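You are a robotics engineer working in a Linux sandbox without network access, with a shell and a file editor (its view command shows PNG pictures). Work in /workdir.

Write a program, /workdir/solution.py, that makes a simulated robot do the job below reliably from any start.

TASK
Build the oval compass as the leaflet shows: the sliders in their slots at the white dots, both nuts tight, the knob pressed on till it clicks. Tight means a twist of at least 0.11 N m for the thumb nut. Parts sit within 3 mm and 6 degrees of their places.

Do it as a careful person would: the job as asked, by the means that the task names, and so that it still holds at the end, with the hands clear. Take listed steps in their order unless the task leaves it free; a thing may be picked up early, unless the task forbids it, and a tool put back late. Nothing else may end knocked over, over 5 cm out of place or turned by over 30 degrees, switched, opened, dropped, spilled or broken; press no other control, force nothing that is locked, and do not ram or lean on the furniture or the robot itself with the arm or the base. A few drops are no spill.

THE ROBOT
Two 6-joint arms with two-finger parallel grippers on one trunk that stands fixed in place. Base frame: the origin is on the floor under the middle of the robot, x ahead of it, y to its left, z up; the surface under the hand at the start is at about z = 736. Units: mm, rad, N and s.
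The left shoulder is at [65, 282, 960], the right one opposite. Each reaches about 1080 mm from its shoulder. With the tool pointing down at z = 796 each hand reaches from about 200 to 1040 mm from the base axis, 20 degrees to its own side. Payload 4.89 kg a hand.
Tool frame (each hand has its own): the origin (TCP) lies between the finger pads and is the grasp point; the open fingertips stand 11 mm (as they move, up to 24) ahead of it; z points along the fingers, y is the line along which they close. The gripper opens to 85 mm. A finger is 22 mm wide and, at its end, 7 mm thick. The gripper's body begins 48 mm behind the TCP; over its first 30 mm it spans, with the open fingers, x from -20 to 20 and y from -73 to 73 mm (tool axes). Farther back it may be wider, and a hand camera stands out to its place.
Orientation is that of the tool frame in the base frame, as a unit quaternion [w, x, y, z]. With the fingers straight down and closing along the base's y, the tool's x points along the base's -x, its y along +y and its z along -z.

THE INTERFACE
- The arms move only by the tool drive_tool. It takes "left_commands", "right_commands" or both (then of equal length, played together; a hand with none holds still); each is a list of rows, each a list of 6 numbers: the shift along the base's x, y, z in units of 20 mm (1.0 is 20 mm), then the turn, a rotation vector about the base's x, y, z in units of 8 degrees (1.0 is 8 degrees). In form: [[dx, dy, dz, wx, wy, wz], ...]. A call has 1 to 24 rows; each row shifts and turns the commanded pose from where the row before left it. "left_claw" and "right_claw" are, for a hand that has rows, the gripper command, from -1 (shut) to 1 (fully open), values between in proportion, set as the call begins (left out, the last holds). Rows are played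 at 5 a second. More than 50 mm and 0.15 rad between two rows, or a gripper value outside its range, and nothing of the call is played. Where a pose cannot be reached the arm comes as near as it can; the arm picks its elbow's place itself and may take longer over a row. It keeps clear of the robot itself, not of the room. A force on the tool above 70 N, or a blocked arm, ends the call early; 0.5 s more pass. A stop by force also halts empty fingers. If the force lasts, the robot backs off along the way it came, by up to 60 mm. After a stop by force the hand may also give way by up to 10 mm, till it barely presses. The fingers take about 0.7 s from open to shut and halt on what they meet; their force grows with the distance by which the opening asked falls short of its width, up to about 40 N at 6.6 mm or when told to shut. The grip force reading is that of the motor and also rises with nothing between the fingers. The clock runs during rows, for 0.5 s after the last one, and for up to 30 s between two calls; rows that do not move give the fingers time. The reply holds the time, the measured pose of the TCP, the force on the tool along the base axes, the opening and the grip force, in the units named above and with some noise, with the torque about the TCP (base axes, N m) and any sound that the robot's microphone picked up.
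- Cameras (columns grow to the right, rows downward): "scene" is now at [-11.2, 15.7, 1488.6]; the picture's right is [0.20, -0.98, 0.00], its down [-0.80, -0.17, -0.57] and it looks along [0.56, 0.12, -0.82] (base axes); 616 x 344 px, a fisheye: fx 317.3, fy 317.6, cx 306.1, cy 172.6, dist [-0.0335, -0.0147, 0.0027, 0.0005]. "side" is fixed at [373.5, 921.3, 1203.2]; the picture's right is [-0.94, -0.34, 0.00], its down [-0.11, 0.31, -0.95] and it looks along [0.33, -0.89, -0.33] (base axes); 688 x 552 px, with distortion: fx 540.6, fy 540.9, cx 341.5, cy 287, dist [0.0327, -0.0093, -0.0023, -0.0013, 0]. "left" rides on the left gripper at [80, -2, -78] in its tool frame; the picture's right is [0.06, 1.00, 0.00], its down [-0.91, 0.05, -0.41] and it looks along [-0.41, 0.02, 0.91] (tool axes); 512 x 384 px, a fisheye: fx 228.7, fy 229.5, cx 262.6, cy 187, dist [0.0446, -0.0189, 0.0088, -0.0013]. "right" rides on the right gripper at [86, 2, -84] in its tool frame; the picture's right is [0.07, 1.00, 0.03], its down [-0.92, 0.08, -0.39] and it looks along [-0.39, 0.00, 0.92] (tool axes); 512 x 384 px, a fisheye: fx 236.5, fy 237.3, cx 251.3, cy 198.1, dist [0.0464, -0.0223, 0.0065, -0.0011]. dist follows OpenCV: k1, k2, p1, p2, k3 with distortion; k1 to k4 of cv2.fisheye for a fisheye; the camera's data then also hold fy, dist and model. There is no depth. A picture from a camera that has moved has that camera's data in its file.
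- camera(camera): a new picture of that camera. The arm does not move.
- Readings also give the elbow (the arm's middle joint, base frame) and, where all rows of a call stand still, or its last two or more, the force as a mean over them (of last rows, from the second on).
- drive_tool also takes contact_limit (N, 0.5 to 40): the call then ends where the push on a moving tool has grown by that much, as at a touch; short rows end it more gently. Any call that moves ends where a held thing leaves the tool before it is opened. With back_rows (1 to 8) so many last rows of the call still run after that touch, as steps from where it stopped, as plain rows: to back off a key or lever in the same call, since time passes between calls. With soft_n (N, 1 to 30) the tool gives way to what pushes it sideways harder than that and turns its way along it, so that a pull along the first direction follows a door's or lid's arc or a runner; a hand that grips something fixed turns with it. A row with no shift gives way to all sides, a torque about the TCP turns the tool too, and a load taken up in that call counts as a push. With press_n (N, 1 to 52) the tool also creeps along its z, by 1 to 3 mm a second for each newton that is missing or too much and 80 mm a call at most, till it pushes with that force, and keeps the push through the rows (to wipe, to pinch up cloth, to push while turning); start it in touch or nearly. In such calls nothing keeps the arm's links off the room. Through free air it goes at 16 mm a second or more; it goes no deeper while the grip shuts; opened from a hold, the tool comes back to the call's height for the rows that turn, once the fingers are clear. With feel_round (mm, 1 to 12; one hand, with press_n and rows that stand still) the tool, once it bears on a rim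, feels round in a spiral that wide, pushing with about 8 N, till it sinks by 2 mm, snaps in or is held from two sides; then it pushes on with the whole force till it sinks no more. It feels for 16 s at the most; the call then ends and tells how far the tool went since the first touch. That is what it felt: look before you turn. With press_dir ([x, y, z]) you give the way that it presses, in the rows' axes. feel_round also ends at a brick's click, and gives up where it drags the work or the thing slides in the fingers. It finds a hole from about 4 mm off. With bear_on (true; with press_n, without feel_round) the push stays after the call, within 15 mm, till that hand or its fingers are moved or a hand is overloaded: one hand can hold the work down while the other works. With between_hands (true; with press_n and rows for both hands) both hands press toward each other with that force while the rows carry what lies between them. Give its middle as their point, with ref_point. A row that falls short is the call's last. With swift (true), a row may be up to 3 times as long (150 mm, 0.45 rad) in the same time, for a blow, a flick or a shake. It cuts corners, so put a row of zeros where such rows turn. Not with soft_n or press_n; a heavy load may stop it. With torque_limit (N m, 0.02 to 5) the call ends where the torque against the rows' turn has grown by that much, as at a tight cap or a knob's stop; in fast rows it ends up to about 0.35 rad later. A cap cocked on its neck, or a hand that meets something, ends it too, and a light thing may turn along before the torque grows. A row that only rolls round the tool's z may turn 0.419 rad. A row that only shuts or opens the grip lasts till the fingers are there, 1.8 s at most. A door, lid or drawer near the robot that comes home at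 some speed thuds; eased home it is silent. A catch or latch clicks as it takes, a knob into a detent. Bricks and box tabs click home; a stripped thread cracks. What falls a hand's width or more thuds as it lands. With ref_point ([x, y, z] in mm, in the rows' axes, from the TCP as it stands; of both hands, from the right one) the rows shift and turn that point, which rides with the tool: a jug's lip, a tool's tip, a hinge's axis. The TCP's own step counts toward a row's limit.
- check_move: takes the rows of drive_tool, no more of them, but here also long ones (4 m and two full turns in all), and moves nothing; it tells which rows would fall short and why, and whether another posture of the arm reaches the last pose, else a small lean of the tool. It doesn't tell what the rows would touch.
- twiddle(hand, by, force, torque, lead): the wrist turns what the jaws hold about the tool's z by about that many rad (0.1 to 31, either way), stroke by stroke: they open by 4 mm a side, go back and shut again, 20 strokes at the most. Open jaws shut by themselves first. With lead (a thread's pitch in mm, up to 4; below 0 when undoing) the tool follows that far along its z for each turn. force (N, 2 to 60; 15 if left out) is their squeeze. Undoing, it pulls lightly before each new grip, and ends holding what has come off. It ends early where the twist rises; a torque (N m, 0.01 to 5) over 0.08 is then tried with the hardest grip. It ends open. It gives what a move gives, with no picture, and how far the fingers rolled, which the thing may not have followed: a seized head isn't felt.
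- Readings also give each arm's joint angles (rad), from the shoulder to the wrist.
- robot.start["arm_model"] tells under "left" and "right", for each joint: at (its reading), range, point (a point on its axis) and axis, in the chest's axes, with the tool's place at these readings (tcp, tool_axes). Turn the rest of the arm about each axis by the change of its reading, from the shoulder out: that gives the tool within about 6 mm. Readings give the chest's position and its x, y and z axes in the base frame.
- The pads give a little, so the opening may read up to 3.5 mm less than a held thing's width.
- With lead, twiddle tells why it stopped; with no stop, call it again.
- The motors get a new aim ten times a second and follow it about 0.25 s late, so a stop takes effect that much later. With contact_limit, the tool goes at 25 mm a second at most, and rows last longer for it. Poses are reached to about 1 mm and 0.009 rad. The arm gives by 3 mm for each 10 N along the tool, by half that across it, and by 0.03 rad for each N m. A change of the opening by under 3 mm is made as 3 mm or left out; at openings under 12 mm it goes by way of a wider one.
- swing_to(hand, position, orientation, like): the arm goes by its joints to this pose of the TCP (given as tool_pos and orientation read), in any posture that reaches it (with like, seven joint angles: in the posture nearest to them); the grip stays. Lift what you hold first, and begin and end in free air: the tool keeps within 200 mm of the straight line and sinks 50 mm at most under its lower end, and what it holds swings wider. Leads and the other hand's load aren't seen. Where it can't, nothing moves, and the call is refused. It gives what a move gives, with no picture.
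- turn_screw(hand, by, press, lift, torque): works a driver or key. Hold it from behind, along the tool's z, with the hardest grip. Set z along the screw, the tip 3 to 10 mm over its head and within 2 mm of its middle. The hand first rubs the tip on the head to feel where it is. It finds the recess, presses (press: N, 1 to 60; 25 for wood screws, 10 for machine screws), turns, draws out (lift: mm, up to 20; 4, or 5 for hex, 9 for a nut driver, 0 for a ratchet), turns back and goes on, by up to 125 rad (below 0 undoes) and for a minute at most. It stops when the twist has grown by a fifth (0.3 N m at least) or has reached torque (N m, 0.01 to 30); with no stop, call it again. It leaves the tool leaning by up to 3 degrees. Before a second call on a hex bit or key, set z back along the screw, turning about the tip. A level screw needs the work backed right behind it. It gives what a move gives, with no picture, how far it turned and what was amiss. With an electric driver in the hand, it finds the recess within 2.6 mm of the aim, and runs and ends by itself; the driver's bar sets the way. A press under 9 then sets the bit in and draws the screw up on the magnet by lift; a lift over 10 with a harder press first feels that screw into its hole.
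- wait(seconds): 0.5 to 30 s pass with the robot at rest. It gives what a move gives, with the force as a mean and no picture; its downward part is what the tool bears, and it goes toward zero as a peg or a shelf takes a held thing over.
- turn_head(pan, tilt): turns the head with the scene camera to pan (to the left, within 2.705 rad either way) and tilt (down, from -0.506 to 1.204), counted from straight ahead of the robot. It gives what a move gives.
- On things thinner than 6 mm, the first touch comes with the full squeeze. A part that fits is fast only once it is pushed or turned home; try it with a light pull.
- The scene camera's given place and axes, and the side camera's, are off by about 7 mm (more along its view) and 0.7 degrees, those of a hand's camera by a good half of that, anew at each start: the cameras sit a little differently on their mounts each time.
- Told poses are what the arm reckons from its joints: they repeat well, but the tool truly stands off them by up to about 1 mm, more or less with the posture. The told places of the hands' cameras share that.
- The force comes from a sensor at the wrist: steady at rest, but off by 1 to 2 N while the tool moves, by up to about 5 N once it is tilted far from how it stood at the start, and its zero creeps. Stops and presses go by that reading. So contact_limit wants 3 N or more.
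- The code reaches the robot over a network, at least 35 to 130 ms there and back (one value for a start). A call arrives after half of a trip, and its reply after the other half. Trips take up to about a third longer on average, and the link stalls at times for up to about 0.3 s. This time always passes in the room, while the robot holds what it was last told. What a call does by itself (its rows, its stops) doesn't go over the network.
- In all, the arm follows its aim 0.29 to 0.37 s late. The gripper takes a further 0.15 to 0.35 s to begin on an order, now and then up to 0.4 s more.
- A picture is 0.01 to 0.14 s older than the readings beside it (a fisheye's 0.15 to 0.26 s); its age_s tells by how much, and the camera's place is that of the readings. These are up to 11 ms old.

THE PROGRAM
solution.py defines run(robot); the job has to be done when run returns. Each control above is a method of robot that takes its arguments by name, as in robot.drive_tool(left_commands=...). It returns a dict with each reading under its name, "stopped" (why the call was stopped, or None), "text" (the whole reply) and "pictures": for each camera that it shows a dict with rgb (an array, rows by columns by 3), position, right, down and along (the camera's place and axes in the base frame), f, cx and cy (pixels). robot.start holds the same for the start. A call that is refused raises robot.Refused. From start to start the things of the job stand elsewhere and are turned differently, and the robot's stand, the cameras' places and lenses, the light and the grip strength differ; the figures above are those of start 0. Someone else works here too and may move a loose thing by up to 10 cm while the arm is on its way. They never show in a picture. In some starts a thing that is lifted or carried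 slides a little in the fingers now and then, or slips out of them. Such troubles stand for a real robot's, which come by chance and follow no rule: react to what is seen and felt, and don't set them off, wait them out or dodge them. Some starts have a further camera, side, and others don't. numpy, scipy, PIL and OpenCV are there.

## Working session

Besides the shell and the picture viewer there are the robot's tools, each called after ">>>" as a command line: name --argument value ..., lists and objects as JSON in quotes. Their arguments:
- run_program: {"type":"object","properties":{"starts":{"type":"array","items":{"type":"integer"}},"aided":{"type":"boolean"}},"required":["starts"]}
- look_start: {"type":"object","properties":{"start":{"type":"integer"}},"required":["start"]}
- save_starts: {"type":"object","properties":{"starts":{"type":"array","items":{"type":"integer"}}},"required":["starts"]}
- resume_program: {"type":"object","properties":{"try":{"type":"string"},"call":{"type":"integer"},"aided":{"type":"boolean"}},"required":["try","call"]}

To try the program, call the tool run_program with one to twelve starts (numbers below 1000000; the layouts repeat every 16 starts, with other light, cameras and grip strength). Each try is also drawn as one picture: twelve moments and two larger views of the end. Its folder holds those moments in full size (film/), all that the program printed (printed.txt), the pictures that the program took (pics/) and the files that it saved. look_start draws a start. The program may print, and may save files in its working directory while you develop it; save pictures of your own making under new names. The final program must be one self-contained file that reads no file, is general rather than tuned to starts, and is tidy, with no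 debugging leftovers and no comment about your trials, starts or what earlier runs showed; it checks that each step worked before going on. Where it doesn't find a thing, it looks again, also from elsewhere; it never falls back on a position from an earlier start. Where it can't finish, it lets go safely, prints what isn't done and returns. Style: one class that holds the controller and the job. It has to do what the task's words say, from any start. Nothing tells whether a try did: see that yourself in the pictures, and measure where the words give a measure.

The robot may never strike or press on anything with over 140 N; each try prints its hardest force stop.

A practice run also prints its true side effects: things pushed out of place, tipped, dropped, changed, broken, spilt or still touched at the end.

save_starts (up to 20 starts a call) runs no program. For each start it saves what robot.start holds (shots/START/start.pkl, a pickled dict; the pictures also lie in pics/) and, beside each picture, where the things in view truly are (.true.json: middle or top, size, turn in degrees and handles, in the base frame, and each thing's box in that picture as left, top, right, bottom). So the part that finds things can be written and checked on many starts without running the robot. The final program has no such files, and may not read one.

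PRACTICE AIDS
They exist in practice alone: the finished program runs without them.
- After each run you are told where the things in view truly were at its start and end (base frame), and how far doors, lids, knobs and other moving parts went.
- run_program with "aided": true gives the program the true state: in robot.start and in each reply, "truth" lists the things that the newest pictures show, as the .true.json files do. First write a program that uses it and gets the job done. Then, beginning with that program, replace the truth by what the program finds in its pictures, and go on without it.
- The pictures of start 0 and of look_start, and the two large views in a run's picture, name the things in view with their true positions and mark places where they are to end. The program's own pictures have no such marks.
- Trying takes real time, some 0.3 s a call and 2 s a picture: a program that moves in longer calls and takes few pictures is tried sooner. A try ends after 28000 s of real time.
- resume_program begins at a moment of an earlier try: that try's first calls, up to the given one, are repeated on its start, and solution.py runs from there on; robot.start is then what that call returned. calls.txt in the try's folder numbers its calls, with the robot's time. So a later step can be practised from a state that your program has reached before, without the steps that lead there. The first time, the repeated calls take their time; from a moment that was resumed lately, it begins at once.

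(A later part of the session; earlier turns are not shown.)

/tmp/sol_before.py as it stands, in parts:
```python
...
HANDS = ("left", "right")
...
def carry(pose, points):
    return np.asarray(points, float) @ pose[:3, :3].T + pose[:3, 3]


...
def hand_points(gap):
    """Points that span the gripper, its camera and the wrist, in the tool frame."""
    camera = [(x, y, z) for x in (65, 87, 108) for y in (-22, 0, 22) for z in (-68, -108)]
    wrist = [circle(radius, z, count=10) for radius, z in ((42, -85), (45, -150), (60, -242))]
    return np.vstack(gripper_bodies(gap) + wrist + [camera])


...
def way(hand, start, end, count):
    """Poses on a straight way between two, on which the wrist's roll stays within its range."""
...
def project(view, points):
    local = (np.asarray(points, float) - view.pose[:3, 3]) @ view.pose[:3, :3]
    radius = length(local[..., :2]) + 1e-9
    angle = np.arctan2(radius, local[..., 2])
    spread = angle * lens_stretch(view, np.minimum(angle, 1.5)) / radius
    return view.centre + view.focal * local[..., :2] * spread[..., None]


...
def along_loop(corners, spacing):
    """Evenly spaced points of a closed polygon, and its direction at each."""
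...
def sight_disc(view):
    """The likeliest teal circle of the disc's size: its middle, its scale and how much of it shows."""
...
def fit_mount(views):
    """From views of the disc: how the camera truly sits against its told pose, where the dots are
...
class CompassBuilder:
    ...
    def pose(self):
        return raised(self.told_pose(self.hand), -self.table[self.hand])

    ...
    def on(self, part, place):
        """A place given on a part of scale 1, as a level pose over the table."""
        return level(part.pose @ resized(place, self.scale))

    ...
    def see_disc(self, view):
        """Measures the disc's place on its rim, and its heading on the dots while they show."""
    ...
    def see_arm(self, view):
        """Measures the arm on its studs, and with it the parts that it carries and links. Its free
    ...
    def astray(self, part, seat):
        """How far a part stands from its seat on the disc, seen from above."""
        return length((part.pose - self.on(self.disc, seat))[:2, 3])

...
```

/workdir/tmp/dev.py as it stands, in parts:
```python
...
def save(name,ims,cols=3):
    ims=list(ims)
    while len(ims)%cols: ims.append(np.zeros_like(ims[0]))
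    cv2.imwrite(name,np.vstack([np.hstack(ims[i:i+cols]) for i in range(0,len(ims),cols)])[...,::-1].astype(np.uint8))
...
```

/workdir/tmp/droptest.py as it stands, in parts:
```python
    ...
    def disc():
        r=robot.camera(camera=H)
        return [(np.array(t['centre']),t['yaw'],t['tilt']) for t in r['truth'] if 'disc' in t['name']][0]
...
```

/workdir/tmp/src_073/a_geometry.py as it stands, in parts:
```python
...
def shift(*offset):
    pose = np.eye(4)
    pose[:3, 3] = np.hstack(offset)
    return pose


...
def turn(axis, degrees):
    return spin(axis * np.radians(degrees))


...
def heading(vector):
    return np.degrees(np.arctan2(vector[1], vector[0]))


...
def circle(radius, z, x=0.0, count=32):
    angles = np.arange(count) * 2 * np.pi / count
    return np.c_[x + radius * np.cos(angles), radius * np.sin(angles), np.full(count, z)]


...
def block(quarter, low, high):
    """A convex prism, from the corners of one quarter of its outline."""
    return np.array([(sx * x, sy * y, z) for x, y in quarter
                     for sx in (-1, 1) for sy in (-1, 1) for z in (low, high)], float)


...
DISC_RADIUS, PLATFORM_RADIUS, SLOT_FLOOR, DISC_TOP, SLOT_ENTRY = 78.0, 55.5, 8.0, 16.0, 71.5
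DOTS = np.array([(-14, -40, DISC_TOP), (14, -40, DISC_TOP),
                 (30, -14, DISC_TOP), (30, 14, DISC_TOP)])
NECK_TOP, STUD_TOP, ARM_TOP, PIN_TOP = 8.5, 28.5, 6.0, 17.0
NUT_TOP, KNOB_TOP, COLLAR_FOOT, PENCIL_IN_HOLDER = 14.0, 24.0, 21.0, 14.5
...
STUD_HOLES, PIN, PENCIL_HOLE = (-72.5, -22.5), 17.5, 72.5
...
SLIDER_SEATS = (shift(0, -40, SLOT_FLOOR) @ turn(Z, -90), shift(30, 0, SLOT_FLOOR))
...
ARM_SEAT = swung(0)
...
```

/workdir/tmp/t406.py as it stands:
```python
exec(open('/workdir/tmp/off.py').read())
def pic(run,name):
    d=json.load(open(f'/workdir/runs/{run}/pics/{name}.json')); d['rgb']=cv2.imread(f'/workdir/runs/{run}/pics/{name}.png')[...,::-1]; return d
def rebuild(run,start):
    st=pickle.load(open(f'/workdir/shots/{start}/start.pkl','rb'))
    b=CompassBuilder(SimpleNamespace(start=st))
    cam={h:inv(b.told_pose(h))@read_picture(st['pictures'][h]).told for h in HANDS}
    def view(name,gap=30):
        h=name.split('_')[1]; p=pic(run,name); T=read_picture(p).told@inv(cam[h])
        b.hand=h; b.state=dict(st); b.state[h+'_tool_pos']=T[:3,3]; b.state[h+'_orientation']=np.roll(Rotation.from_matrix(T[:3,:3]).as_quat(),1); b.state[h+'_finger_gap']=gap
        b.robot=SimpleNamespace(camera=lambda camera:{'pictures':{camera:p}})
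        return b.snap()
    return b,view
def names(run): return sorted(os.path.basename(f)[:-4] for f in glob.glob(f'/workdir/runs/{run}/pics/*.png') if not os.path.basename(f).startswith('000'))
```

```bash
cd /workdir && sed -n 330,876p src/d_job.py
```

```text
        self.mount[hand] = mount
        for other in {hand, *(set(HANDS) - self.calibrated)}:
            self.table[other] = dots[:, 2].mean() - DISC_TOP * self.scale
        rims = [sight_disc(self.settle(view)) for view in views]
        if len(dots) != len(DOTS) and not self.calibrated:
            self.scale = np.median([found.scale for found in rims if found.score > 0.2] + [self.scale])
        self.calibrated.add(hand)
        self.see_disc(views[-1])

    # ------------------------------------------------------------ measuring loose parts

    def fit(self, views, kind, pose, slack, **options):
        holes = [hole * self.scale for hole in HOLES.get(kind, ())]
        return fit_pose(views, shape(kind, self.scale), pose, slack, holes, **options)

    def sight_part(self, view, part):
        """The patch near the part's last known place that looks most like it."""
        place = self.middle(part)
        found = [one for one in sightings(view, part.kind, self.scale, self.built_in(part.kind))
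                 if one.score > 0.4 and length(one.place - place) < 170]
        return max(found, key=lambda one: one.score - length(one.place - place) / 300, default=None)

    def across(self, place, part):
        """An upright tool pose from which a long part shows from side to side of the picture."""
        pose = self.upright(place)
        return pose @ turn(-Z, wrap(heading(part.pose[:3, 0]) - heading(pose[:3, 1]), 180))

    def examine(self, part):
        """Measures how a loose part lies, from aslant and from above. Tells whether it is there.
        A small one that lies on the disc in no known way counts as missed already."""
        for side, roll, pitch in ((1, 0.0, 0.0), (-1, -0.5, 0.2), (1, 1.0, -0.2)):
            views, seen = [], []
            for slant, distance in ((0.25 * side, 215), (0, 175 if part is self.arm else 150)):
                place = self.middle(part)
                attitude = self.across(place, part) if part is self.arm else self.upright(place, roll)
                attitude = attitude @ spin((slant, pitch, 0))
                views.append(self.look_at(place, attitude, distance, (-0.05, -slant, 1)))
                seen.append(self.sight_part(views[-1], part))
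                part.pose = seen[-1].pose if seen[-1] else part.pose
            if not any(seen) and side < 0:
                break
            if all(seen) and self.measure(part, views, seen):
                self.chart(*views)
                return True
        lodged = all(seen) and self.perched(part)
        part.misses += [self.hand] * 2 * lodged
        return lodged

    def measure(self, part, views, seen):
        """Tries each way in which the part may lie against the views; keeps the one that fits best.
        It may lean or lie on something only if it is higher than it would be on the table."""
        def merit(fit):
            bore = sum(bore_evidence(view, fit[0], self.scale) for view in views if part is self.knob)
            return fit[1] + 0.05 * (fit[0][2, 2] > 0.9) + 0.5 * bore

        place, middle = seen[-1].place, middle_of(part.kind) * self.scale
        lift = meeting_point([view.pose[:3, 3] for view in views], [one.place for one in seen])
        half_turn = shift(place) @ turn(Z, 180) @ shift(-place)
        guesses = seen[-1].guesses + [half_turn @ pose for pose in seen[-1].guesses
                                      if part is self.arm or abs(pose[2, 2]) < 0.9]
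        fits = [self.fit(views, part.kind, guess, (6, 6, 0.1, 0, 0, 12)) for guess in guesses]
        if max(match for _, match in fits) < (0.95 if part is self.arm else 0.65):
            for guess in guesses:
                pose, match = self.fit(views, part.kind, shift(lift - carry(guess, middle)) @ guess,
                                       (6, 6, 6, 15, 15, 12), reaches=(9, 6, 4, 3, 2, 2))
                if (carry(pose, middle) - carry(guess, middle))[2] > 2.5:
                    fits.append((pose, match - 0.05))
        pose, match = max(fits, key=merit)
        part.pose = pose if match > 0.45 else part.pose
        return match > 0.45

    def see_held(self, view):
        """Measures how the part sits between the fingers, where it may have slid or turned. They
        can hide all of the pencil."""
        part, pivot = self.held, self.pose() @ shift(0, 0, 20)
        if part is self.pencil and part.pose[:3, 2] @ pivot[:3, 0] < 0.15:
            part.pose = part.pose @ shift(0, 0, -pencil_slide(view, part.pose, self.scale))
        lean, twist = 1.5 if part.kind in ("nut", "knob") else 6, 15 if part.kind == "slider" else 0.5
        near, far = (4, 2, 2), (12, 9, 6, 4, 2, 2)
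        fits = [self.fit([view], part.kind, raised(part.pose, -slid), (1, 1, 8, 0, lean, twist),
                         pivot=pivot, reaches=reaches)
                for slid, reaches in ((0, near), (0, far), (9, far))]
        pose, match = max(fits, key=lambda fit: fit[1] + 0.08 * (fit is fits[0]))
        if match > 0.6:
            part.pose = pose
        elif part.doubts < 2 and part is not self.pencil:
            part.doubts += 1
            raise RuntimeError(f"the {part.kind} does not sit in the fingers as it was taken")
        self.grip.tool = inv(part.pose) @ self.pose()

    # ------------------------------------------------------------ measuring the compass

    def see_disc(self, view):
        """Measures the disc's place on its rim, and its heading on the dots while they show."""
        found = sight_disc(view)
        if found.score < 0.2:
            return False
        self.shift_assembly(shift(found.place - self.disc.pose[:3, 3]) @ self.disc.pose)
        pose, match = self.fit([view], "disc", self.disc.pose, (5, 5, 0, 0, 0, 0),
                               hidden=self.placed([self.held, self.arm]))
        dots = at_height(view, sight_dots(view, found), DISC_TOP * self.scale)
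        self.shift_assembly(pose if self.arm.seated else fit_dots(pose, dots, self.scale))
        return match > 0.4

    def see_slider(self, view, slider, seat):
        """Measures a slider in its slot, on its neck and stud."""
        offsets = np.arange(-44, 45, 2)
        poses = np.array([self.on(self.disc, seat @ shift(x, 0, 0)) for x in offsets])
        necks = carry_each(poses, block([(12, 2), (6, 2)], NECK_TOP, NECK_TOP) * self.scale)
        votes = sample(view.masks["slider"][0], project(view, necks)).mean(1)
        guess = poses[np.argmax(votes - 1e-3 * np.abs(offsets))]
        slider.pose, match = fit_pose([view], self.bodies("slider")[1:], guess, (5, 0.5, 0, 0, 0, 1),
                                      pivot=guess)
        return match > 0.45

    def sight_arm(self, view):
        """Of all poses that the studs let the arm take on the disc, the one most like the view."""
        def count(kind, poses, points):
            pixels = project(view, carry_each(poses, self.scale * np.array(points)))
            return sample(view.masks[kind][0] & view.clear, pixels).sum(1)

        def best(poses):
            votes = count("arm", poses, within) - count("arm", poses, around)
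            for nut, x in zip(self.nuts, STUD_HOLES):
                votes += nut.fast * count("nut", poses, circle(10, ARM_TOP + NUT_TOP, x))
            return poses[np.argmax(votes - 0.1 * length((poses - self.arm.pose)[:, :3, 3]))]

        within = [(x, y, ARM_TOP) for x in range(-82, 83, 4) for y in (-8, 8)]
        around = along_loop(block([(88, 14)], ARM_TOP, ARM_TOP)[[0, 2, 6, 4]], 4)[0]
        swings = np.array([resized(swung(angle), self.scale) for angle in range(-72, 88, 3)])
        rough = best((self.disc.pose @ twists(2)[:, None] @ swings).reshape(-1, 4, 4))
        return best(rough @ [shift(x, y, 0) for x in range(-16, 17) for y in range(-2, 3)])

    def see_arm(self, view):
        """Measures the arm on its studs, and with it the parts that it carries and links. Its free
        end may droop a little."""
        riders = [(part, inv(self.arm.pose) @ part.pose) for part in self.parts[4:] if part.seated]
        guess, hidden = self.sight_arm(view), self.placed([self.held])
        covers = [body for part, mount in riders for body in self.bodies(part.kind, guess @ mount)]
        holes = [] if self.pencil.seated else [HOLES["arm"][-1] * self.scale]
        pivot = guess @ shift(STUD_HOLES[1] * self.scale, 0, 0)
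        pose, match = fit_pose([view], self.bodies("arm"), guess, (6, 6, 0.3, 0, 2, 6), holes,
                               hidden + covers, (9, 6, 4, 3, 2), pivot)
        if match < 0.4:
            return False
        self.arm.pose = pose
        for part, mount in riders:
            part.pose = level(pose @ mount)
        studs = [self.on(self.arm, shift(x, 0, 0)) for x in STUD_HOLES]
        for i, nut in enumerate(self.nuts):
            if nut.seated:
                pose, match = fit_pose([view], self.bodies("nut"), nut.pose, (3, 3, 0, 0, 0, 0),
                                       hidden=hidden)
                if match > 0.5 and length((pose - studs[i])[:2, 3]) < 4:
                    studs[i] = nut.pose = pose
                elif nut.fast and not self.held:
                    return False
        near, far = ((stud - self.disc.pose)[:3, 3] * (X + Y) for stud in studs)
        spokes = np.array([np.cross(Z, near), far])
        bearing = heading(spokes @ spokes.sum(0) @ spokes)
        self.disc.pose = fit_slots(view, shift(self.disc.pose[:3, 3]) @ turn(Z, bearing), self.scale,
                                   self.placed(self.parts[3:]))
        for slider, seat, stud in zip(self.sliders, SLIDER_SEATS, studs):
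            slider.pose = self.on(self.disc, seat)
            slider.pose[:2, 3] = stud[:2, 3]
        return True

    def inspect(self, place, attitude=None):
        """Looks down on a place on the disc and measures what has been built so far."""
        for tries in range(4):
            point = self.on(self.disc, place)[:3, 3]
            if self.arm.seated or not self.held:
                attitude = self.across(point, self.arm) if self.arm.seated else self.upright(point)
                anew = tries > 0 or self.retrying
                attitude = attitude @ turn(Z, anew * self.chance.uniform(-30, 30))
            view = self.look_at(point, attitude, (145 if self.held else 165) + 30 * tries)
            if self.see_disc(view) and length(self.on(self.disc, place)[:3, 3] - point) < 20:
                if not self.arm.seated or self.see_arm(view):
                    return view
        raise RuntimeError("the compass does not look as it should")

    def check(self, place):
        """Inspects a place on the disc with a hand that can also work there."""
        self.use(self.hand_for(self.on(self.disc, place)[:3, 3]))
        return self.inspect(place)

    def confirm(self, part, place):
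        """Checks that a part stands at its place on the arm. From above, the pencil's outline is
        much like its empty hole, so its colour has to show too."""
        for back in (35, 0):
            view = self.check(ARM_SEAT @ place @ shift(-back * np.sign(place[0, 3]), 0, 0))
            pose, match = self.fit([view], part.kind, part.pose, (2, 2, 1, 2, 2, 0))
            inside = draw(view, [carry(pose, body) for body in coloured(part.kind, self.scale)])
            shows = view.masks[part.kind][0][inside].sum() > 0.3 * inside.sum()
            if match > 0.55 and (shows or part is not self.pencil):
                return
        part.seated = False
        raise RuntimeError(f"the {part.kind} is not in its place")

    def astray(self, part, seat):
        """How far a part stands from its seat on the disc, seen from above."""
        return length((part.pose - self.on(self.disc, seat))[:2, 3])

    # ------------------------------------------------------------ choosing grips and places

    def grips(self, part, pose):
        """Every way to take the part when it lies in this pose."""
        poses = [pose @ turn(Z, twist) for twist in range(0, 180, SYMMETRY[part.kind])]
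        slope = pose[2, 1]
        if part is self.arm and abs(slope) > 0.1:
            poses += [raised(pose @ spin(-np.arcsin(slope) * X), -11 * self.scale * abs(slope))]
        ways = itertools.product(poses, HOLDS[part.kind], LEANS)
        return [grip for grip in (self.grip_on(part, *one) for one in ways) if grip]

    def grip_on(self, part, pose, hold, lean):
        """The grip with this hold and lean, if there is room for it: the tool's pose in the part's
        frame, and how the part rests once it is put down. A grip from its underside can only lay
        it down; any other can stand it up."""
        canted = turn(Z, hold.angle) @ turn(Y, hold.cant)
        tips = shift(hold.point * self.scale) @ canted @ turn(Y, lean) @ DOWN
        stands = abs(lean) < 80
        lying = RESTS[part.kind][:2][-1]
        rest = self.grounded(part, turn(Z, hold.angle) @ inv(canted) if stands else lying)
        frames, width = (pose @ tips, rest @ tips), hold.width * self.scale
        if any(frame[2, 2] > -0.3 or abs(frame[2, 1]) > 0.4 for frame in frames):
            return None
        floors = (1.2 + (part is not self.disc) * self.ground(frames[0][:3, 3]),
                  hold.floor * self.scale if stands else 1.0)
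        depth = min(hold.depth, *((frame[2, 3] - floor - np.abs(frame[2, :2]) @ (11, width / 2 + 12))
                                  / -frame[2, 2] for frame, floor in zip(frames, floors)))
        tool = tips @ shift(0, 0, depth - tip_length(width))
        bite = depth + np.abs(turn(Y, lean + hold.cant)[::2, 2]) @ hold.face
        if bite < 2 or not clears_table(np.array([pose, rest]) @ tool):
            return None
        cost = (hold.cost + 0.5 * (hold.depth - depth) + 2 * max(5 - bite, 0) + 10 * (lean != 0)
                + 40 * abs(frames[0][2, 1]) + 0.15 * max(abs(lean), angle_between(frames[0][:3, 2], -Z))
                + (0 if stands else 10 if self.perched(part) else 120 if abs(pose[2, 2]) < 0.5 else 60))
        true = stands if part is self.pencil else part.pose[2, 2] > 0.997 and lean == hold.cant == 0
        return SimpleNamespace(pose=pose, tool=tool, rest=rest, width=width, gap=width + hold.play,
                               cost=cost, true=true and not self.perched(part))

    def choose_grip(self, part, seat, change_cost):
        """The best hand and grip. The grip is `direct` if it can take the part to its seat at once."""
        grips, heights, choices = self.grips(part, part.pose), self.obstacles(part), []
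        tools = np.array([grip.pose @ grip.tool for grip in grips])
        seats = np.zeros((0, 4, 4)) if seat is None else seat @ twists(SYMMETRY[part.kind])
        for hand in HANDS if grips else ():
            calibration = 30 if reaches_down(hand, self.middle(self.disc)) else 150
            costs = (effort(hand, heights, tools, grips[0].gap) + change_cost * (hand != self.hand)
                     + calibration * (hand not in self.calibrated) + 8 * part.misses.count(hand)
< truncated lines 251-262 >

    def best_twist(self, seat):
        """Of the turns with which the held part fills its seat, the one that suits the hand best."""
        choices = twists(SYMMETRY[self.held.kind])
        heights = self.obstacles(self.held, self.disc, self.arm, *self.sliders)
        costs = effort(self.hand, heights, seat @ choices @ self.grip.tool, self.grip.gap)
        return choices[costs.argmin()]

    def free_spot(self):
        """The best pose in which to put the held part down: clear of all else and of the compass
        and, if it is to lie, turned so that the next grip can stand it up."""
        part, grip = self.held, self.grip
        rest = self.grounded(part, grip.pose) if part is self.pencil else grip.rest
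        spots = (SPOTS[:, None] @ twists(30)).reshape(-1, 4, 4)
        poses = spots @ rest
        heights, ring = self.obstacles(part), circle(DISC_RADIUS + 8, DISC_TOP) * self.scale
        lane = np.vstack([carry(self.disc.pose, ring), carry(self.work_place, ring)])
        reserved = [lane] + self.bodies("arm", self.work_place @ resized(ARM_SEAT, self.scale))
        costs = crowding(with_bodies(heights, reserved), np.diag([1, 1, 0, 1]) @ poses,
                         self.filling(part.kind)[::3], (15, 30, 50))
        costs += 0.02 * length((poses - part.pose)[:, :2, 3])
        costs += 0.01 * length((poses - self.work_place)[:, :2, 3])
        costs += 0.05 * np.maximum(length(poses[:, :3, 3] - MID_TABLE) - 220, 0)
        costs += sum(8 * ~reaches_down(hand, poses[:, :3, 3] + 25 * X) for hand in HANDS)
        if rest[2, 2] < 0.9:
            tools = [one.pose @ one.tool for one in self.grips(part, rest) if one.rest[2, 2] > 0.9]
            costs += sum(20 / len(tools) * ~in_reach(self.hand, spots @ tool) for tool in tools)
            costs += 0.04 * length(poses[:, :3, 3] - MID_TABLE)
        best = np.argsort(costs + 1e4 * ~in_reach(self.hand, poses @ grip.tool))[:300]
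        costs = costs[best] + effort(self.hand, heights, poses[best] @ grip.tool, grip.gap)
        return poses[best[costs.argmin()]]

    def movable(self):
        """The parts that can be set aside, the arm first."""
        parts = (self.arm, self.knob, *self.nuts, *self.sliders)
        return [part for part in parts if part.pose is not None]

    def in_the_way(self, part, poses):
        """For each of these poses of the disc: whether a part hinders moving it or building there."""
        points, centres = carry(part.pose, self.filling(part.kind)), poses[:, :3, 3]
        ends = (poses @ resized(ARM_SEAT @ shift(PENCIL_HOLE, 0, 0), self.scale))[:, :3, 3]
        from_rim = passing_distance(points, self.disc.pose[:3, 3], centres) - DISC_RADIUS * self.scale
        return (from_rim < 12) | (passing_distance(points, centres, ends) < 28)

    def hinders(self, part):
        return self.in_the_way(part, self.work_place[None])[0]

    def best_work_place(self):
        """The disc's best pose for building: both hands must reach all of it, and there must be room
        on its way there, round it, round the arm's end and for the circling camera."""
        start = self.disc.pose
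        poses = np.vstack([[start], *(SPOTS[:, None] @ resized(start, 0) @ twists(30))])
        heights, changes = self.obstacles(self.disc, *self.movable()), poses - start
        ground = np.vstack([circle(r, 0, count=r // 4) for r in (20, 50, 80)]) * self.scale
        end = carry(ARM_SEAT, circle(20, 0, PENCIL_HOLE, 6)) * (X + Y) * self.scale
        room = np.vstack([ground, end, circle(150, 100, count=24)])
        costs = crowding(heights, poses, room, (15, 30, 50))
        for share in np.linspace(0.2, 1, 5):
            costs += 3 * crowding(heights, start + share * changes * (0, 0, 0, 1), ground, (0,))
        corners = carry_each(poses, np.vstack([circle(80, 0, count=8), end.mean(0)]))
        corners[1:] += 15 * X
        costs += sum(300 * ~reaches_down(hand, corners).all(1) for hand in HANDS)
        costs += sum(25 * self.in_the_way(part, poses) for part in self.movable())
        costs += 0.4 * np.maximum(np.abs(poses[:, 1, 3]) - 160, 0)
        costs[1:] += 20 + 0.03 * length(changes[1:, :3, 3]) + 3 * length(changes[1:, :3, 0])
        return poses[costs.argmin()]

    # ------------------------------------------------------------ picking and placing

    def find(self, part, seat=None):
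        """Measures the part with the hand that suits it best; returns that hand's best grip."""
        hand, change_cost = None, 6
        for _ in range(6):
            if part.pose is None:
                self.survey()
                continue
            place = self.middle(part)
            hand = hand or self.hand_for(place)
            if hand not in self.calibrated:
                self.calibrate(hand)
            self.use(hand)
            if part is self.disc:
                self.chart(self.inspect(np.eye(4)))
            elif not self.examine(part):
                self.look_alikes.append((part.kind, place))
                part.pose = hand = None
                continue
            elif len(part.misses) > 1 and part.kind in PERCHES:
                self.shove(part)
                continue
            elif part is self.arm and part.pose[2, 2] < 0.45:
                self.topple_arm()
                continue
            hand, grip = self.choose_grip(part, seat, change_cost)
            if hand == self.hand:
                return grip
            change_cost += 30
        raise RuntimeError(f"the {part.kind} is not to be found")

    def pusher(self, place, ahead, lean):
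        """The tool's pose with its shut fingers at this place, ready to push that way. With a lean
        it reaches farther out, but has to stand back a little."""
        frame = self.leaning(place + lean * (Z - ahead) / 4, lean) @ turn(Z, heading(ahead))
        tools = frame @ twists(180) @ raised(DOWN, tip_length(4))
        return tools[np.abs(roll_of(self.hand, tools)).argmin()]

    def plan_shove(self, part, ahead, lean):
        """A shove that way, off the disc and down its steps: what speaks against it, and the poses
        of the tool."""
        points, heights = carry(part.pose, self.filling(part.kind)), self.obstacles(part)
        middle = (points.min(0) + points.max(0)) / 2
        distance = next(far for far in itertools.count(56 + 2 * lean, 4)
                        if self.radius(middle + far * ahead) > DISC_RADIUS + 45)
        motions = np.array([shift(far * ahead) for far in range(0, distance, 4)])
        behind = middle - (((middle - points) @ ahead).max() + 16) * ahead
        tools = motions @ self.pusher(behind * (X + Y), ahead, lean)
        lifts = depths_in(heights, 5, tools, hand_points(4)).max(1) + 1.5
        tools[:, 2, 3] += lifts
        remoteness = length(middle + distance * ahead - MID_TABLE)
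        cost = (crowding(heights, motions, points[::3] + 2 * Z).sum() / 4 + distance / 10 + 2 * lean
                + crowding(heights, motions[-1:], points[::3] * (X + Y), (10, 25, 40))[0]
                + remoteness / 10 + max(remoteness - 280, 0)
                + 10 * max(lifts.max() - middle[2], 0) + self.chance.uniform(0, 10))
        return cost if in_reach(self.hand, tools).all() else np.inf, tools

    def shove(self, part):
        """Pushes a part that cannot be taken where it lies towards free table, as far as it goes."""
        part.misses.clear()
        cost, tools = min((self.plan_shove(part, ahead, lean)
                           for ahead in circle(1, 0, count=24) for lean in PUSH_LEANS), key=first)
        if cost < np.inf:
            self.travel(raised(tools[0], 30), gap=4)
            self.probe(tools[0], 3.0)
            with suppress(RuntimeError):
                self.move(*tools[1:], step=5, contact_limit=10)
            self.rise(30)
            part.pose = shift((self.pose() - tools[0])[:2, 3], 0) @ part.pose

    def topple_arm(self):
        """Tips an arm that stands on its edge or on its pin over, towards its underside. The push
        is brisk and rising; where there is no room for that, a slow one slides it clear first."""
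        place = carry(self.arm.pose, (-3, 0, ARM_TOP / 2)) - 7.5 * Z
        ahead = unit(np.cross(Z, self.arm.pose[:3, 0]))
        ahead *= -1 if ahead @ self.arm.pose[:3, 2] > 0 else 1
        tools = np.array([self.pusher(place - 30 * ahead, ahead, lean) for lean in PUSH_LEANS])
        push = shift(34 * ahead + 21 * Z)
        tool = tools[np.argmax(in_reach(self.hand, tools) & in_reach(self.hand, push @ tools))]
        self.travel(raised(tool, 32), gap=4)
        if self.probe(tool, 3.0) < 4:
            self.move(push @ tool, step=45)
        else:
            self.probe(shift(25 * ahead) @ tool)
        self.rise(20)

    def close_on(self, part, width):
        self.drive([STILL] * 2, gap=0)
        if not -3.5 < self.reading("finger_gap") - width < 4:
            raise RuntimeError(f"the jaws did not close on the {part.kind}")

    def grasp(self, part, grip):
        """Comes down round the part and closes on it."""
        pose = grip.pose @ grip.tool
        top = np.vstack(self.placed([part]))[:, 2].max()
        above = raised(pose, max(top + 12 - carry(pose, tip_length(grip.gap) * Z)[2], 22))
        part.misses.append(self.hand)
        self.travel(above, grip.gap)
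        if part is self.disc:
            self.align(above)
        if self.probe(pose, 3.0) > 3.5:
            raise RuntimeError(f"the fingers met something on their way to the {part.kind}")
        self.close_on(part, grip.width)
        part.misses.clear()
        grip.tool = grip.tool @ shift((inv(pose) @ self.pose())[:3, 3] * (X + Z))

    def pick(self, part, grip):
        self.grasp(part, grip)
        self.held, self.grip = part, grip
        from_holder = part is self.pencil and part.pose[2, 2] > 0.9
        self.rise(PENCIL_LIFT if from_holder else LIFT, step=6.0)
        if from_holder:
            self.see_held(self.snap())

    def let_go(self, play=10.0):
        """Opens the jaws a little and draws the hand up, clear of the part."""
        tall, self.held = self.held is self.pencil, None
        self.drive([STILL] * 2, gap=self.reading("finger_gap") + play)
        self.rise(55 if tall else 30)

    def lower(self, pose):
        """Lowers the held part towards a pose; returns how far over it the part touched down."""
        self.travel(raised(pose @ self.grip.tool, PENCIL_LIFT if self.held is self.pencil else LIFT))
        return self.probe(raised(pose @ self.grip.tool, -6)) - 6

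    def put_down(self):
        """Sets what the hand holds on a free spot of the table, upright if the grip allows it. The
        pencil goes back into its holder if it can. An arm that touches down early is upside down."""
        part, grip, spot = self.held, self.grip, self.grip.pose
        height = self.lower(spot) if part is self.pencil and spot[2, 2] > 0.9 else np.inf
        if height > 3.5:
            spot = self.free_spot()
            height = self.lower(spot)
        self.let_go(grip.gap - grip.width)
        part.pose = spot
        if part is self.arm and height > 7:
            part.pose = raised(spot, height - 3)
            self.topple_arm()

    def set_aside(self, part):
        """Moves a loose part to a free spot, if a closer look shows it in the way of the compass."""
        grip = self.find(part)
        if self.hinders(part):
            self.pick(part, grip)
            self.put_down()

    def fetch(self, part, seat):
        """Takes the part in a grip that can seat it, by way of the table where it has to."""
        for _ in range(5):
            grip = self.find(part, seat)
            self.pick(part, grip)
            if grip.direct:
                return
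            self.put_down()
        raise RuntimeError(f"the {part.kind} does not come to stand where it can be taken")

    def insert(self, aim, depth):
        """Lowers the held part from `depth` over its seat, where the tool is at `aim`, and tells
        whether it went in. On a stud it feels for the hole; elsewhere a push would tip the disc."""
        on_stud = self.held.kind in ("arm", "nut", "knob")
        self.travel(raised(aim, depth + 20))
        if self.probe(raised(aim, depth + 4), 4.0) > 3:
            raise RuntimeError(f"something lies on the {self.held.kind}'s place")
        self.align(raised(aim, depth + 4))
        self.probe(raised(aim, -6 if on_stud else -0.5), 1.5)
        for search in ({}, {"feel_round": 4}) if on_stud else ():
            if 3.5 < (self.pose() - aim)[2, 3] < depth + 3:
                self.drive([STILL] * 4, press_n=8, **search)
                self.unload()
        return -4.5 < (self.pose() - aim)[2, 3] < 3.5

    def install(self, part, seat_of, viewpoint, depth):
        """Fetches the part, measures both it and the compass anew and lowers it into its seat,
        which `seat_of` gives by the newest measures."""
        self.fetch(part, seat_of())
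        twist = self.best_twist(seat_of())
        for tries in range(3):
            self.see_held(self.inspect(viewpoint, seat_of() @ twist @ self.grip.tool))
            aside = shift(self.chance.uniform(-0.6, 0.6, 2) * tries, 0)
            self.clicked = False
            if self.insert(aside @ seat_of() @ twist @ self.grip.tool, depth * self.scale):
                return
        raise RuntimeError(f"the {part.kind} does not go into its place")

    def nudge(self, part, pose, tips, width):
        """Takes a built-in part with the fingertips at this place on it and slides it to a pose."""
        tools = resized(tips, self.scale) @ twists(180) @ DOWN @ shift(0, 0, -tip_length(width))
        tool = tools[np.abs(roll_of(self.hand, pose @ tools)).argmin()]
        start = shift(part.pose[:2, 3], pose[2, 3]) @ resized(level(part.pose), 0)
        grip = SimpleNamespace(pose=start, tool=tool, width=width * self.scale, gap=width + 10)
        self.grasp(part, grip)
        self.probe(pose @ inv(start) @ self.pose())
        self.let_go()
        part.pose = pose

    # ------------------------------------------------------------ the leaflet's steps

    def lay_out_disc(self):
        """Brings the disc to where both hands can work on it, and calibrates their cameras there."""
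        if not self.movable():
            self.survey()
        if self.arm.pose is None:
            self.find(self.arm)
        waiting = list(HANDS)
        for _ in range(16):
            self.work_place = self.best_work_place()
            hindrances = [part for part in self.movable() if self.hinders(part)]
            if hindrances:
                self.set_aside(hindrances[0])
            elif not np.allclose(self.work_place, self.disc.pose):
                self.move_disc()
            elif waiting:
                self.calibrate(waiting.pop(waiting.index(self.hand) if self.hand in waiting else 0))
            else:
                return
        raise RuntimeError("the disc does not come to lie where it can be built on")
```

```bash
cd /workdir && cat > tmp/t440.py <<'E'
exec(open('/workdir/tmp/t406.py').read())
run='076_start440'
b,view=rebuild(run,440)
b.table=dict.fromkeys(HANDS,736.5)
b.scale=1.04
view('016_left'); view('004_right')
for n in ['080_left','101_left','107_right','119_right','121_right','123_right','125_right','128_right','130_right']:
    v=view(n); T=b.pose()
    pts=carry(T,hand_points(30))
    f=sight_disc(v)
    print(n,'tcp',T[:3,3].round(0),'lowest',pts[pts[:,2].argmin()].round(0),'disc',np.round(f.place,0),round(f.score,2))
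    if n=='121_right': T0=T
    if n=='123_right': T1=T
poses=way('right',T0,T1,30)
print([int(carry(p,hand_points(30))[:,2].min()) for p in poses])
E
python tmp/t440.py; python - <<'E'
from PIL import Image
im=Image.new('RGB',(1536,768))
for i,n in enumerate(['121_right','123_right','125_right','128_right','130_right','132_right']):
    im.paste(Image.open(f'/workdir/runs/076_start440/pics/{n}.png').convert('RGB'),(512*(i%3),384*(i//3)))
im.save('/workdir/tmp/m440b.png')
E
```

```text
080_left tcp [764.  32.  80.] lowest [746.  15.  56.] disc [701.  50.   0.] 1.1
101_left tcp [745. -56.  89.] lowest [753. -71.  60.] disc [705.  52.   0.] 1.23
107_right tcp [633.  68. 113.] lowest [628.  53.  83.] disc [706.  51.   0.] 1.08
119_right tcp [711.  80. 136.] lowest [705.  66. 105.] disc [705.  48.   0.] 1.19
121_right tcp [800.  -2.  77.] lowest [816.  13.  51.] disc [752.  68.   0.] 0.96
123_right tcp [687.  31.  92.] lowest [670.  24.  63.] disc [1234.   21.    0.] 0.11Traceback (most recent call last):
  File "/workdir/tmp/t440.py", line 11, in <module>
    print(n,'tcp',T[:3,3].round(0),'lowest',pts[pts[:,2].argmin()].round(0),'disc',np.round(f.place,0),round(f.score,2))
                                                                                            ^^^^^^^
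AttributeError: 'types.SimpleNamespace' object has no attribute 'place'
```

View /workdir/tmp/m440b.png

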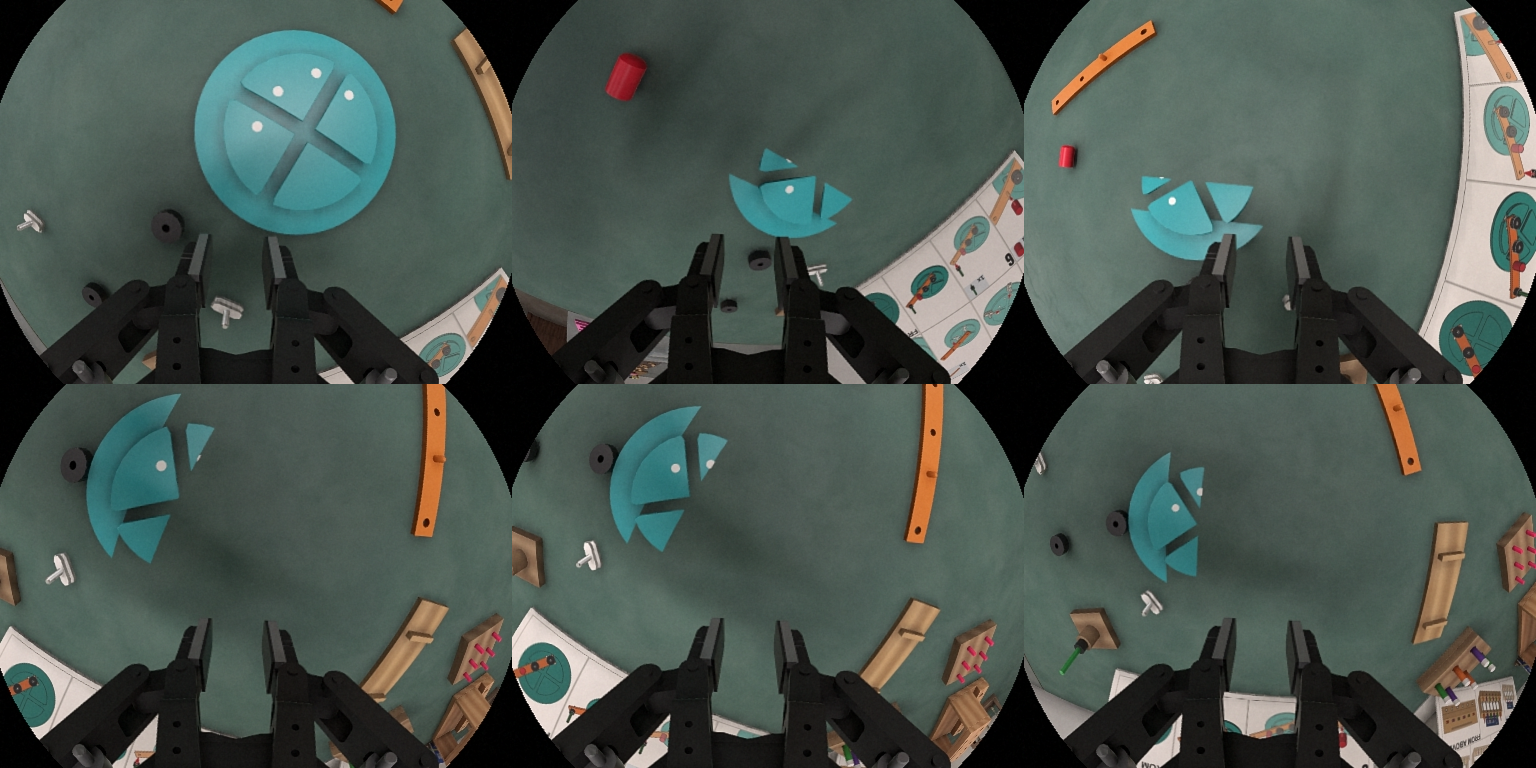

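>>> save_starts --starts '[435]'

```text
shots/435: start.pkl, pics/000_scene.true.json, pics/000_right.true.json, pics/000_left.true.json, pics/000_side.true.json
```

```bash
cd /workdir && tail -22 runs/076_start435/calls.txt; ls runs/076_start435/pics/*.png | xargs -n1 basename | tr '\n' ' '; cat tmp/mkres.sh; head -c 700 shots/440/pics/000_scene.true.json; sed -n '972,1200p' src/d_job.py
```

```text
372 813.7 s camera
373 819.6 s drive_tool
374 820.7 s drive_tool
375 820.8 s camera
376 826.3 s drive_tool
377 828.0 s drive_tool
378 832.3 s drive_tool
379 833.9 s drive_tool
380 836.0 s drive_tool
381 839.9 s drive_tool
382 840.0 s camera
383 842.7 s drive_tool
384 842.8 s camera
385 847.4 s drive_tool
386 849.9 s drive_tool
387 851.4 s drive_tool
388 852.6 s drive_tool
389 854.1 s drive_tool
390 855.8 s drive_tool
391 860.0 s drive_tool
392 860.0 s camera
393 866.1 s drive_tool
000_left.png 000_right.png 000_scene.png 000_side.png 004_right.png 007_right.png 010_right.png 012_right.png 017_left.png 019_left.png 022_left.png 024_left.png 027_left.png 029_left.png 032_left.png 034_left.png 037_left.png 039_left.png 042_left.png 044_left.png 047_left.png 050_left.png 063_left.png 066_left.png 068_left.png 071_left.png 073_left.png 076_left.png 078_left.png 081_left.png 083_left.png 085_left.png 092_right.png 094_right.png 096_right.png 099_right.png 101_right.png 103_right.png 106_right.png 108_right.png 110_right.png 113_right.png 115_right.png 123_right.png 125_right.png 129_left.png 131_left.png 140_left.png 154_left.png 159_right.png 161_right.png 168_right.png 183_right.png 187_left.png 189_left.png 196_left.png 208_left.png 212_right.png 214_right.png 221_right.png 288_right.png 290_right.png 292_right.png 299_right.png 367_right.png 369_right.png 371_right.png 382_right.png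 384_right.png 392_right.png 401_right.png 413_right.png 415_right.png 417_right.png 422_right.png 425_right.png 433_right.png 435_right.png 443_right.png #!/bin/bash
# mkres.sh run:view ...  < body (python using b); picks the state whose tool pose matches
cd /workdir; ./mk.sh >/dev/null
cat >> solution.py <<EOT

def run(robot):
    global CHAOS
    CHAOS=()
    ds=[pickle.load(gzip.open('/workdir/runs/%s/v%03d.pkl'%(x.split(':')[0],int(x.split(':')[1])))) for x in "$*".split()]
    d=min(ds,key=lambda d:sum(length(np.subtract(d['state'][h+'_tool_pos'],robot.start[h+'_tool_pos'])) for h in HANDS))
    b=Debug.__new__(Debug); vars(b).update(d['me'])
    b.heights=b.heights.astype(np.float32); b.robot=Spy(robot); b.state=robot.start
    def S(t=''): print(t,fmt(b.pose()),b.reading('ft_force'),b.reading('moment'),b.reading('finger_gap'),(b.state['stopped'] or '')[:200],b.state.get('heard') or '')
EOT
sed 's/^/    /' >> solution.py
{"time_s": 0.0, "things": [{"name": "slotted disc", "centre": [846.0, 106.0, 743.0], "size": [163.0, 163.0, 17.0], "yaw": -137.0, "tilt": 0, "foot_top_z": [735.0, 752.0], "box": [241, 150, 283, 180]}, {"name": "stud slider", "centre": [869.0, -54.0, 750.0], "size": [29.0, 17.0, 30.0], "yaw": 35.0, "tilt": 0, "foot_top_z": [735.0, 765.0]}, {"name": "stud slider", "centre": [699.0, -215.0, 750.0], "size": [29.0, 17.0, 30.0], "yaw": 33.0, "tilt": 0, "foot_top_z": [735.0, 765.0]}, {"name": "drawing arm", "centre": [750.0, 104.0, 747.0], "size": [176.0, 23.0, 18.0], "yaw": -77.0, "tilt": 21, "foot_top_z": [735.0, 760.0], "box": [237, 176, 286, 191]}, {"name": "collared pencil", "centre": [928.0,     def round_nut(self, nut, roll):
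        """The tool's pose with the fingers round the nut's head."""
        return self.upright(nut.pose[:3, 3] + (5.5 + tip_length(NUT_WIDTH)) * Z, roll)

    def take_nut(self, nut, roll):
        """Opens round the nut, rolls the wrist to this angle and centres it on the nut."""
        self.unload()
        rows = rolling(roll - roll_of(self.hand, self.pose()))
        self.drive([STILL] + rows, gap=NUT_WIDTH * self.scale + 8)
        self.align(self.round_nut(nut, roll))

    def stroke(self, nut, angle, twist):
        """Turns the nut by an angle, or till it resists with this twist; tells whether it did. A
        push on it keeps the disc from turning along."""
        width = NUT_WIDTH * self.scale
        self.take_nut(nut, -angle / 2)
        stopped = self.drive([STILL] + rolling(angle), gap=width - 3.5, press_n=8, torque_limit=twist)
        if self.reading("finger_gap") < width - 2.5:
            raise RuntimeError("the jaws did not close on the nut")
        self.count_turns(nut, roll_of(self.hand, self.pose()) + angle / 2)
        return bool(stopped)

    def tighten(self, nut):
        """Turns on in small steps; tells whether the twist at the wrist got high enough."""
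        self.take_nut(nut, -1.0)
        self.drive([STILL] * 5, gap=0, press_n=15)
        slack = self.reading("moment")[2]
        for _ in range(20):
            self.drive(rolling(0.035))
            if self.reading("moment")[2] - max(slack, 0) > TIGHT_TWIST:
                self.unload()
                return True
        return False

    def run_down(self, nut):
        """Screws the nut tight. One that binds before it is down is screwed back for a new start."""
        if not any(self.stroke(nut, STROKE, 0.1) and self.tighten(nut) for _ in range(12)):
            raise RuntimeError("the nut does not get tight")
        if nut.turns * THREAD_PITCH < 0.5 * THREAD_LENGTH:
            for _ in range(int(nut.turns * 2 * np.pi / STROKE) + 1):
                self.stroke(nut, -STROKE, 0.5)
            nut.turns = max(nut.turns, 0.0)
            raise RuntimeError("the nut binds before it is down")
        nut.fast = True

    def fit_knob(self):
        place = shift(PIN, 0, ARM_TOP)
        if not self.knob.seated:
            self.install(self.knob, lambda: self.on(self.arm, place), ARM_SEAT @ place,
                         PIN_TOP - ARM_TOP)
            self.knob.seated = True
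            self.let_go()
            self.knob.pose = self.on(self.arm, place)
        for _ in range(3):
            if not self.knob.fast:
                self.confirm(self.knob, place)
                self.press_knob()
        self.true_up()

    def press_knob(self):
        """Presses on the knob with shut fingers, harder each time, till it clicks."""
        top = self.upright(self.on(self.knob, shift(0, 0, KNOB_TOP))[:3, 3] + tip_length(0) * Z)
        self.travel(raised(top, 14), gap=0)
        self.align(raised(top, 8))
        if not 0.5 < self.probe(raised(top, -5), 1.5) < 10:
            raise RuntimeError("the knob is not on its pin")
        for force in (20, 30, 40, 52):
            if not self.clicked:
                self.drive([STILL] * 6, press_n=force)
        self.unload()
        self.rise(25)
        self.knob.fast = self.clicked

    def fit_pencil(self):
        place = shift(PENCIL_HOLE, 0, ARM_TOP - COLLAR_FOOT)
        if not self.pencil.seated:
            self.install(self.pencil, lambda: self.on(self.arm, place),
                         ARM_SEAT @ shift(40, 0, ARM_TOP), COLLAR_FOOT)
            self.pencil.seated = True
            self.let_go()
            self.pencil.pose = self.on(self.arm, place)
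        self.confirm(self.pencil, shift(PENCIL_HOLE - 15, 0, ARM_TOP))
        self.true_up()

    # ------------------------------------------------------------ the job

    def recover(self):
        """Leaves the hand empty and clear of the work. From high up, where its own length or the
        other arm may have stopped it, it goes back over the middle of the table."""
        height = self.pose()[2, 3]
        if height > 150:
            self.move(self.upright(MID_TABLE + max(height, 230) * Z))
        if self.held and self.held is not self.disc:
            self.put_down()
        elif height <= 150:
            self.let_go()

    def attempt(self, name, step, *arguments):
        """Tries a step till it works, with a new look round now and then; tells whether it did."""
        for tries in range(TRIES + 1):
            self.retrying = tries > 0
            try:
                if self.retrying:
                    self.recover()
                if tries % 5 == 4 and step != self.park:
                    self.survey()
                if tries < TRIES:
                    step(*arguments)
                    return True
            except (RuntimeError, self.robot.Refused) as trouble:
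                print(f"{name}: {trouble}")
        return False

    def build(self):
        steps = [("disc", self.lay_out_disc), ("first slider", self.fit_slider, 0),
                 ("second slider", self.fit_slider, 1), ("arm", self.fit_arm),
                 ("first nut", self.fit_nut, 0), ("second nut", self.fit_nut, 1),
                 ("knob", self.fit_knob), ("pencil", self.fit_pencil)]
        self.attempt("making room", self.park)
        self.hand = HANDS[1]
        while steps and self.attempt(*steps[0]):
            del steps[0]
        self.attempt("hands clear", self.park)
        undone = [step[0] for step in steps] or ["the knob's click"] * (not self.knob.fast)
        print("Not done: " + ", ".join(undone) if undone else "The compass is built.")


def run(robot):
    CompassBuilder(robot).build()
```

```bash
cd /workdir && cat > tmp/t435.py <<'E'
exec(open('/workdir/tmp/t406.py').read())
run='076_start435'
b,view=rebuild(run,435)
b.table=dict.fromkeys(HANDS,747.)
view('017_left'); view('004_right')
vs=[view(f'{n:03d}_right') for n in (92,94,96,99,101,103,106,108,110)]
mount,dots,agr=fit_mount(vs)
b.scale=k=np.sqrt(dots.var(0).sum()/DOTS.var(0).sum()); b.mount['right']=mount; b.table['right']=dots[:,2].mean()-DISC_TOP*k; b.calibrated={'right'}
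print(agr,k,b.table)
v=view('443_right')
b.disc.pose=shift(705,2,0)@turn(Z,-12)
for s,seat in zip(b.sliders,SLIDER_SEATS): s.pose=b.on(b.disc,seat); s.seated=True
b.arm.pose=b.on(b.disc,ARM_SEAT); b.arm.seated=True
for n,x in zip(b.nuts,STUD_HOLES): n.pose=b.on(b.arm,shift(x,0,ARM_TOP)); n.seated=n.fast=True
b.knob.pose=b.on(b.arm,shift(PIN,0,ARM_TOP)); b.knob.seated=True
b.pencil.pose=b.on(b.arm,shift(PENCIL_HOLE,0,ARM_TOP-COLLAR_FOOT)); b.pencil.seated=True
print(b.see_disc(v),b.see_arm(v))
f=lambda p:(p[:3,3].round(1),round(heading(p[:3,0]),2))
for p in b.parts: print(p.kind,*f(p.pose))
marks=[*zip(b.sliders,SLIDER_SEATS),(b.pencil,ARM_SEAT@shift(PENCIL_HOLE,0,0))]
print([round(b.astray(*m),2) for m in marks])
S=4; im=cv2.resize(np.ascontiguousarray(v.rgb).astype(np.uint8),None,fx=S,fy=S,interpolation=cv2.INTER_CUBIC)
def dot(pts,c):
    for q in project(v,pts): cv2.circle(im,tuple(int(x) for x in (q+.5)*S),1,c,-1)
ideal=b.on(b.disc,ARM_SEAT)
dot(carry(ideal,k*along_loop(block([(84.5,11)],ARM_TOP,ARM_TOP)[[0,2,6,4]],2)[0]),(255,255,255))
dot(carry(b.disc.pose,k*circle(DISC_RADIUS,SLOT_FLOOR,count=120)),(255,255,0))
dot(carry(b.disc.pose,k*DOTS),(255,0,0))
cv2.imwrite('/workdir/tmp/m435.png',im[:1000,300:1800,::-1])
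E
python tmp/t435.py; grep -n '"arm"' src/a_geometry.py
```

```text
1.0 0.9616430309074596 {'left': 747.0, 'right': np.float64(747.4111004432924)}
True True
disc [705.6   2.3   0. ] -11.43
slider [697.4 -34.8   7.7] -101.43
slider [733.7  -3.1   7.7] -11.43
arm [749.4  11.8  16. ] 41.55
nut [697.4 -34.8  21.5] 41.55
nut [733.7  -3.1  21.7] 41.55
knob [761.9  22.9  21.8] 41.55
pencil [801.6  58.    1.8] 41.55
[np.float64(0.83), np.float64(0.37), np.float64(0.8)]
142:    "arm": [block([(84.5, 11)], 0, ARM_TOP), turned((3, ARM_TOP), (3, 15.5), (1.8, PIN_TOP), x=PIN)],
149:OUTLINED = {"disc": 1, "slider": 3, "arm": 2, "nut": 2, "knob": 1, "pencil": 2}
150:AREA = {"slider": (140, 800), "arm": (900, 6000), "nut": (170, 900), "knob": (140, 750),
157:    "arm": [circle(3.4, ARM_TOP, x) for x in STUD_HOLES] + [circle(3.9, ARM_TOP, PENCIL_HOLE)],
164:    "arm": [shift(0, 0, height) @ turn(X, roll)
175:SYMMETRY = {"disc": 360, "slider": 180, "arm": 360, "nut": 15, "knob": 15, "pencil": 15}
209:    "arm": sum((holds((x, 0, ARM_TOP), (0, 180), 22, 5, cost=abs(x + 10) / 8)
```

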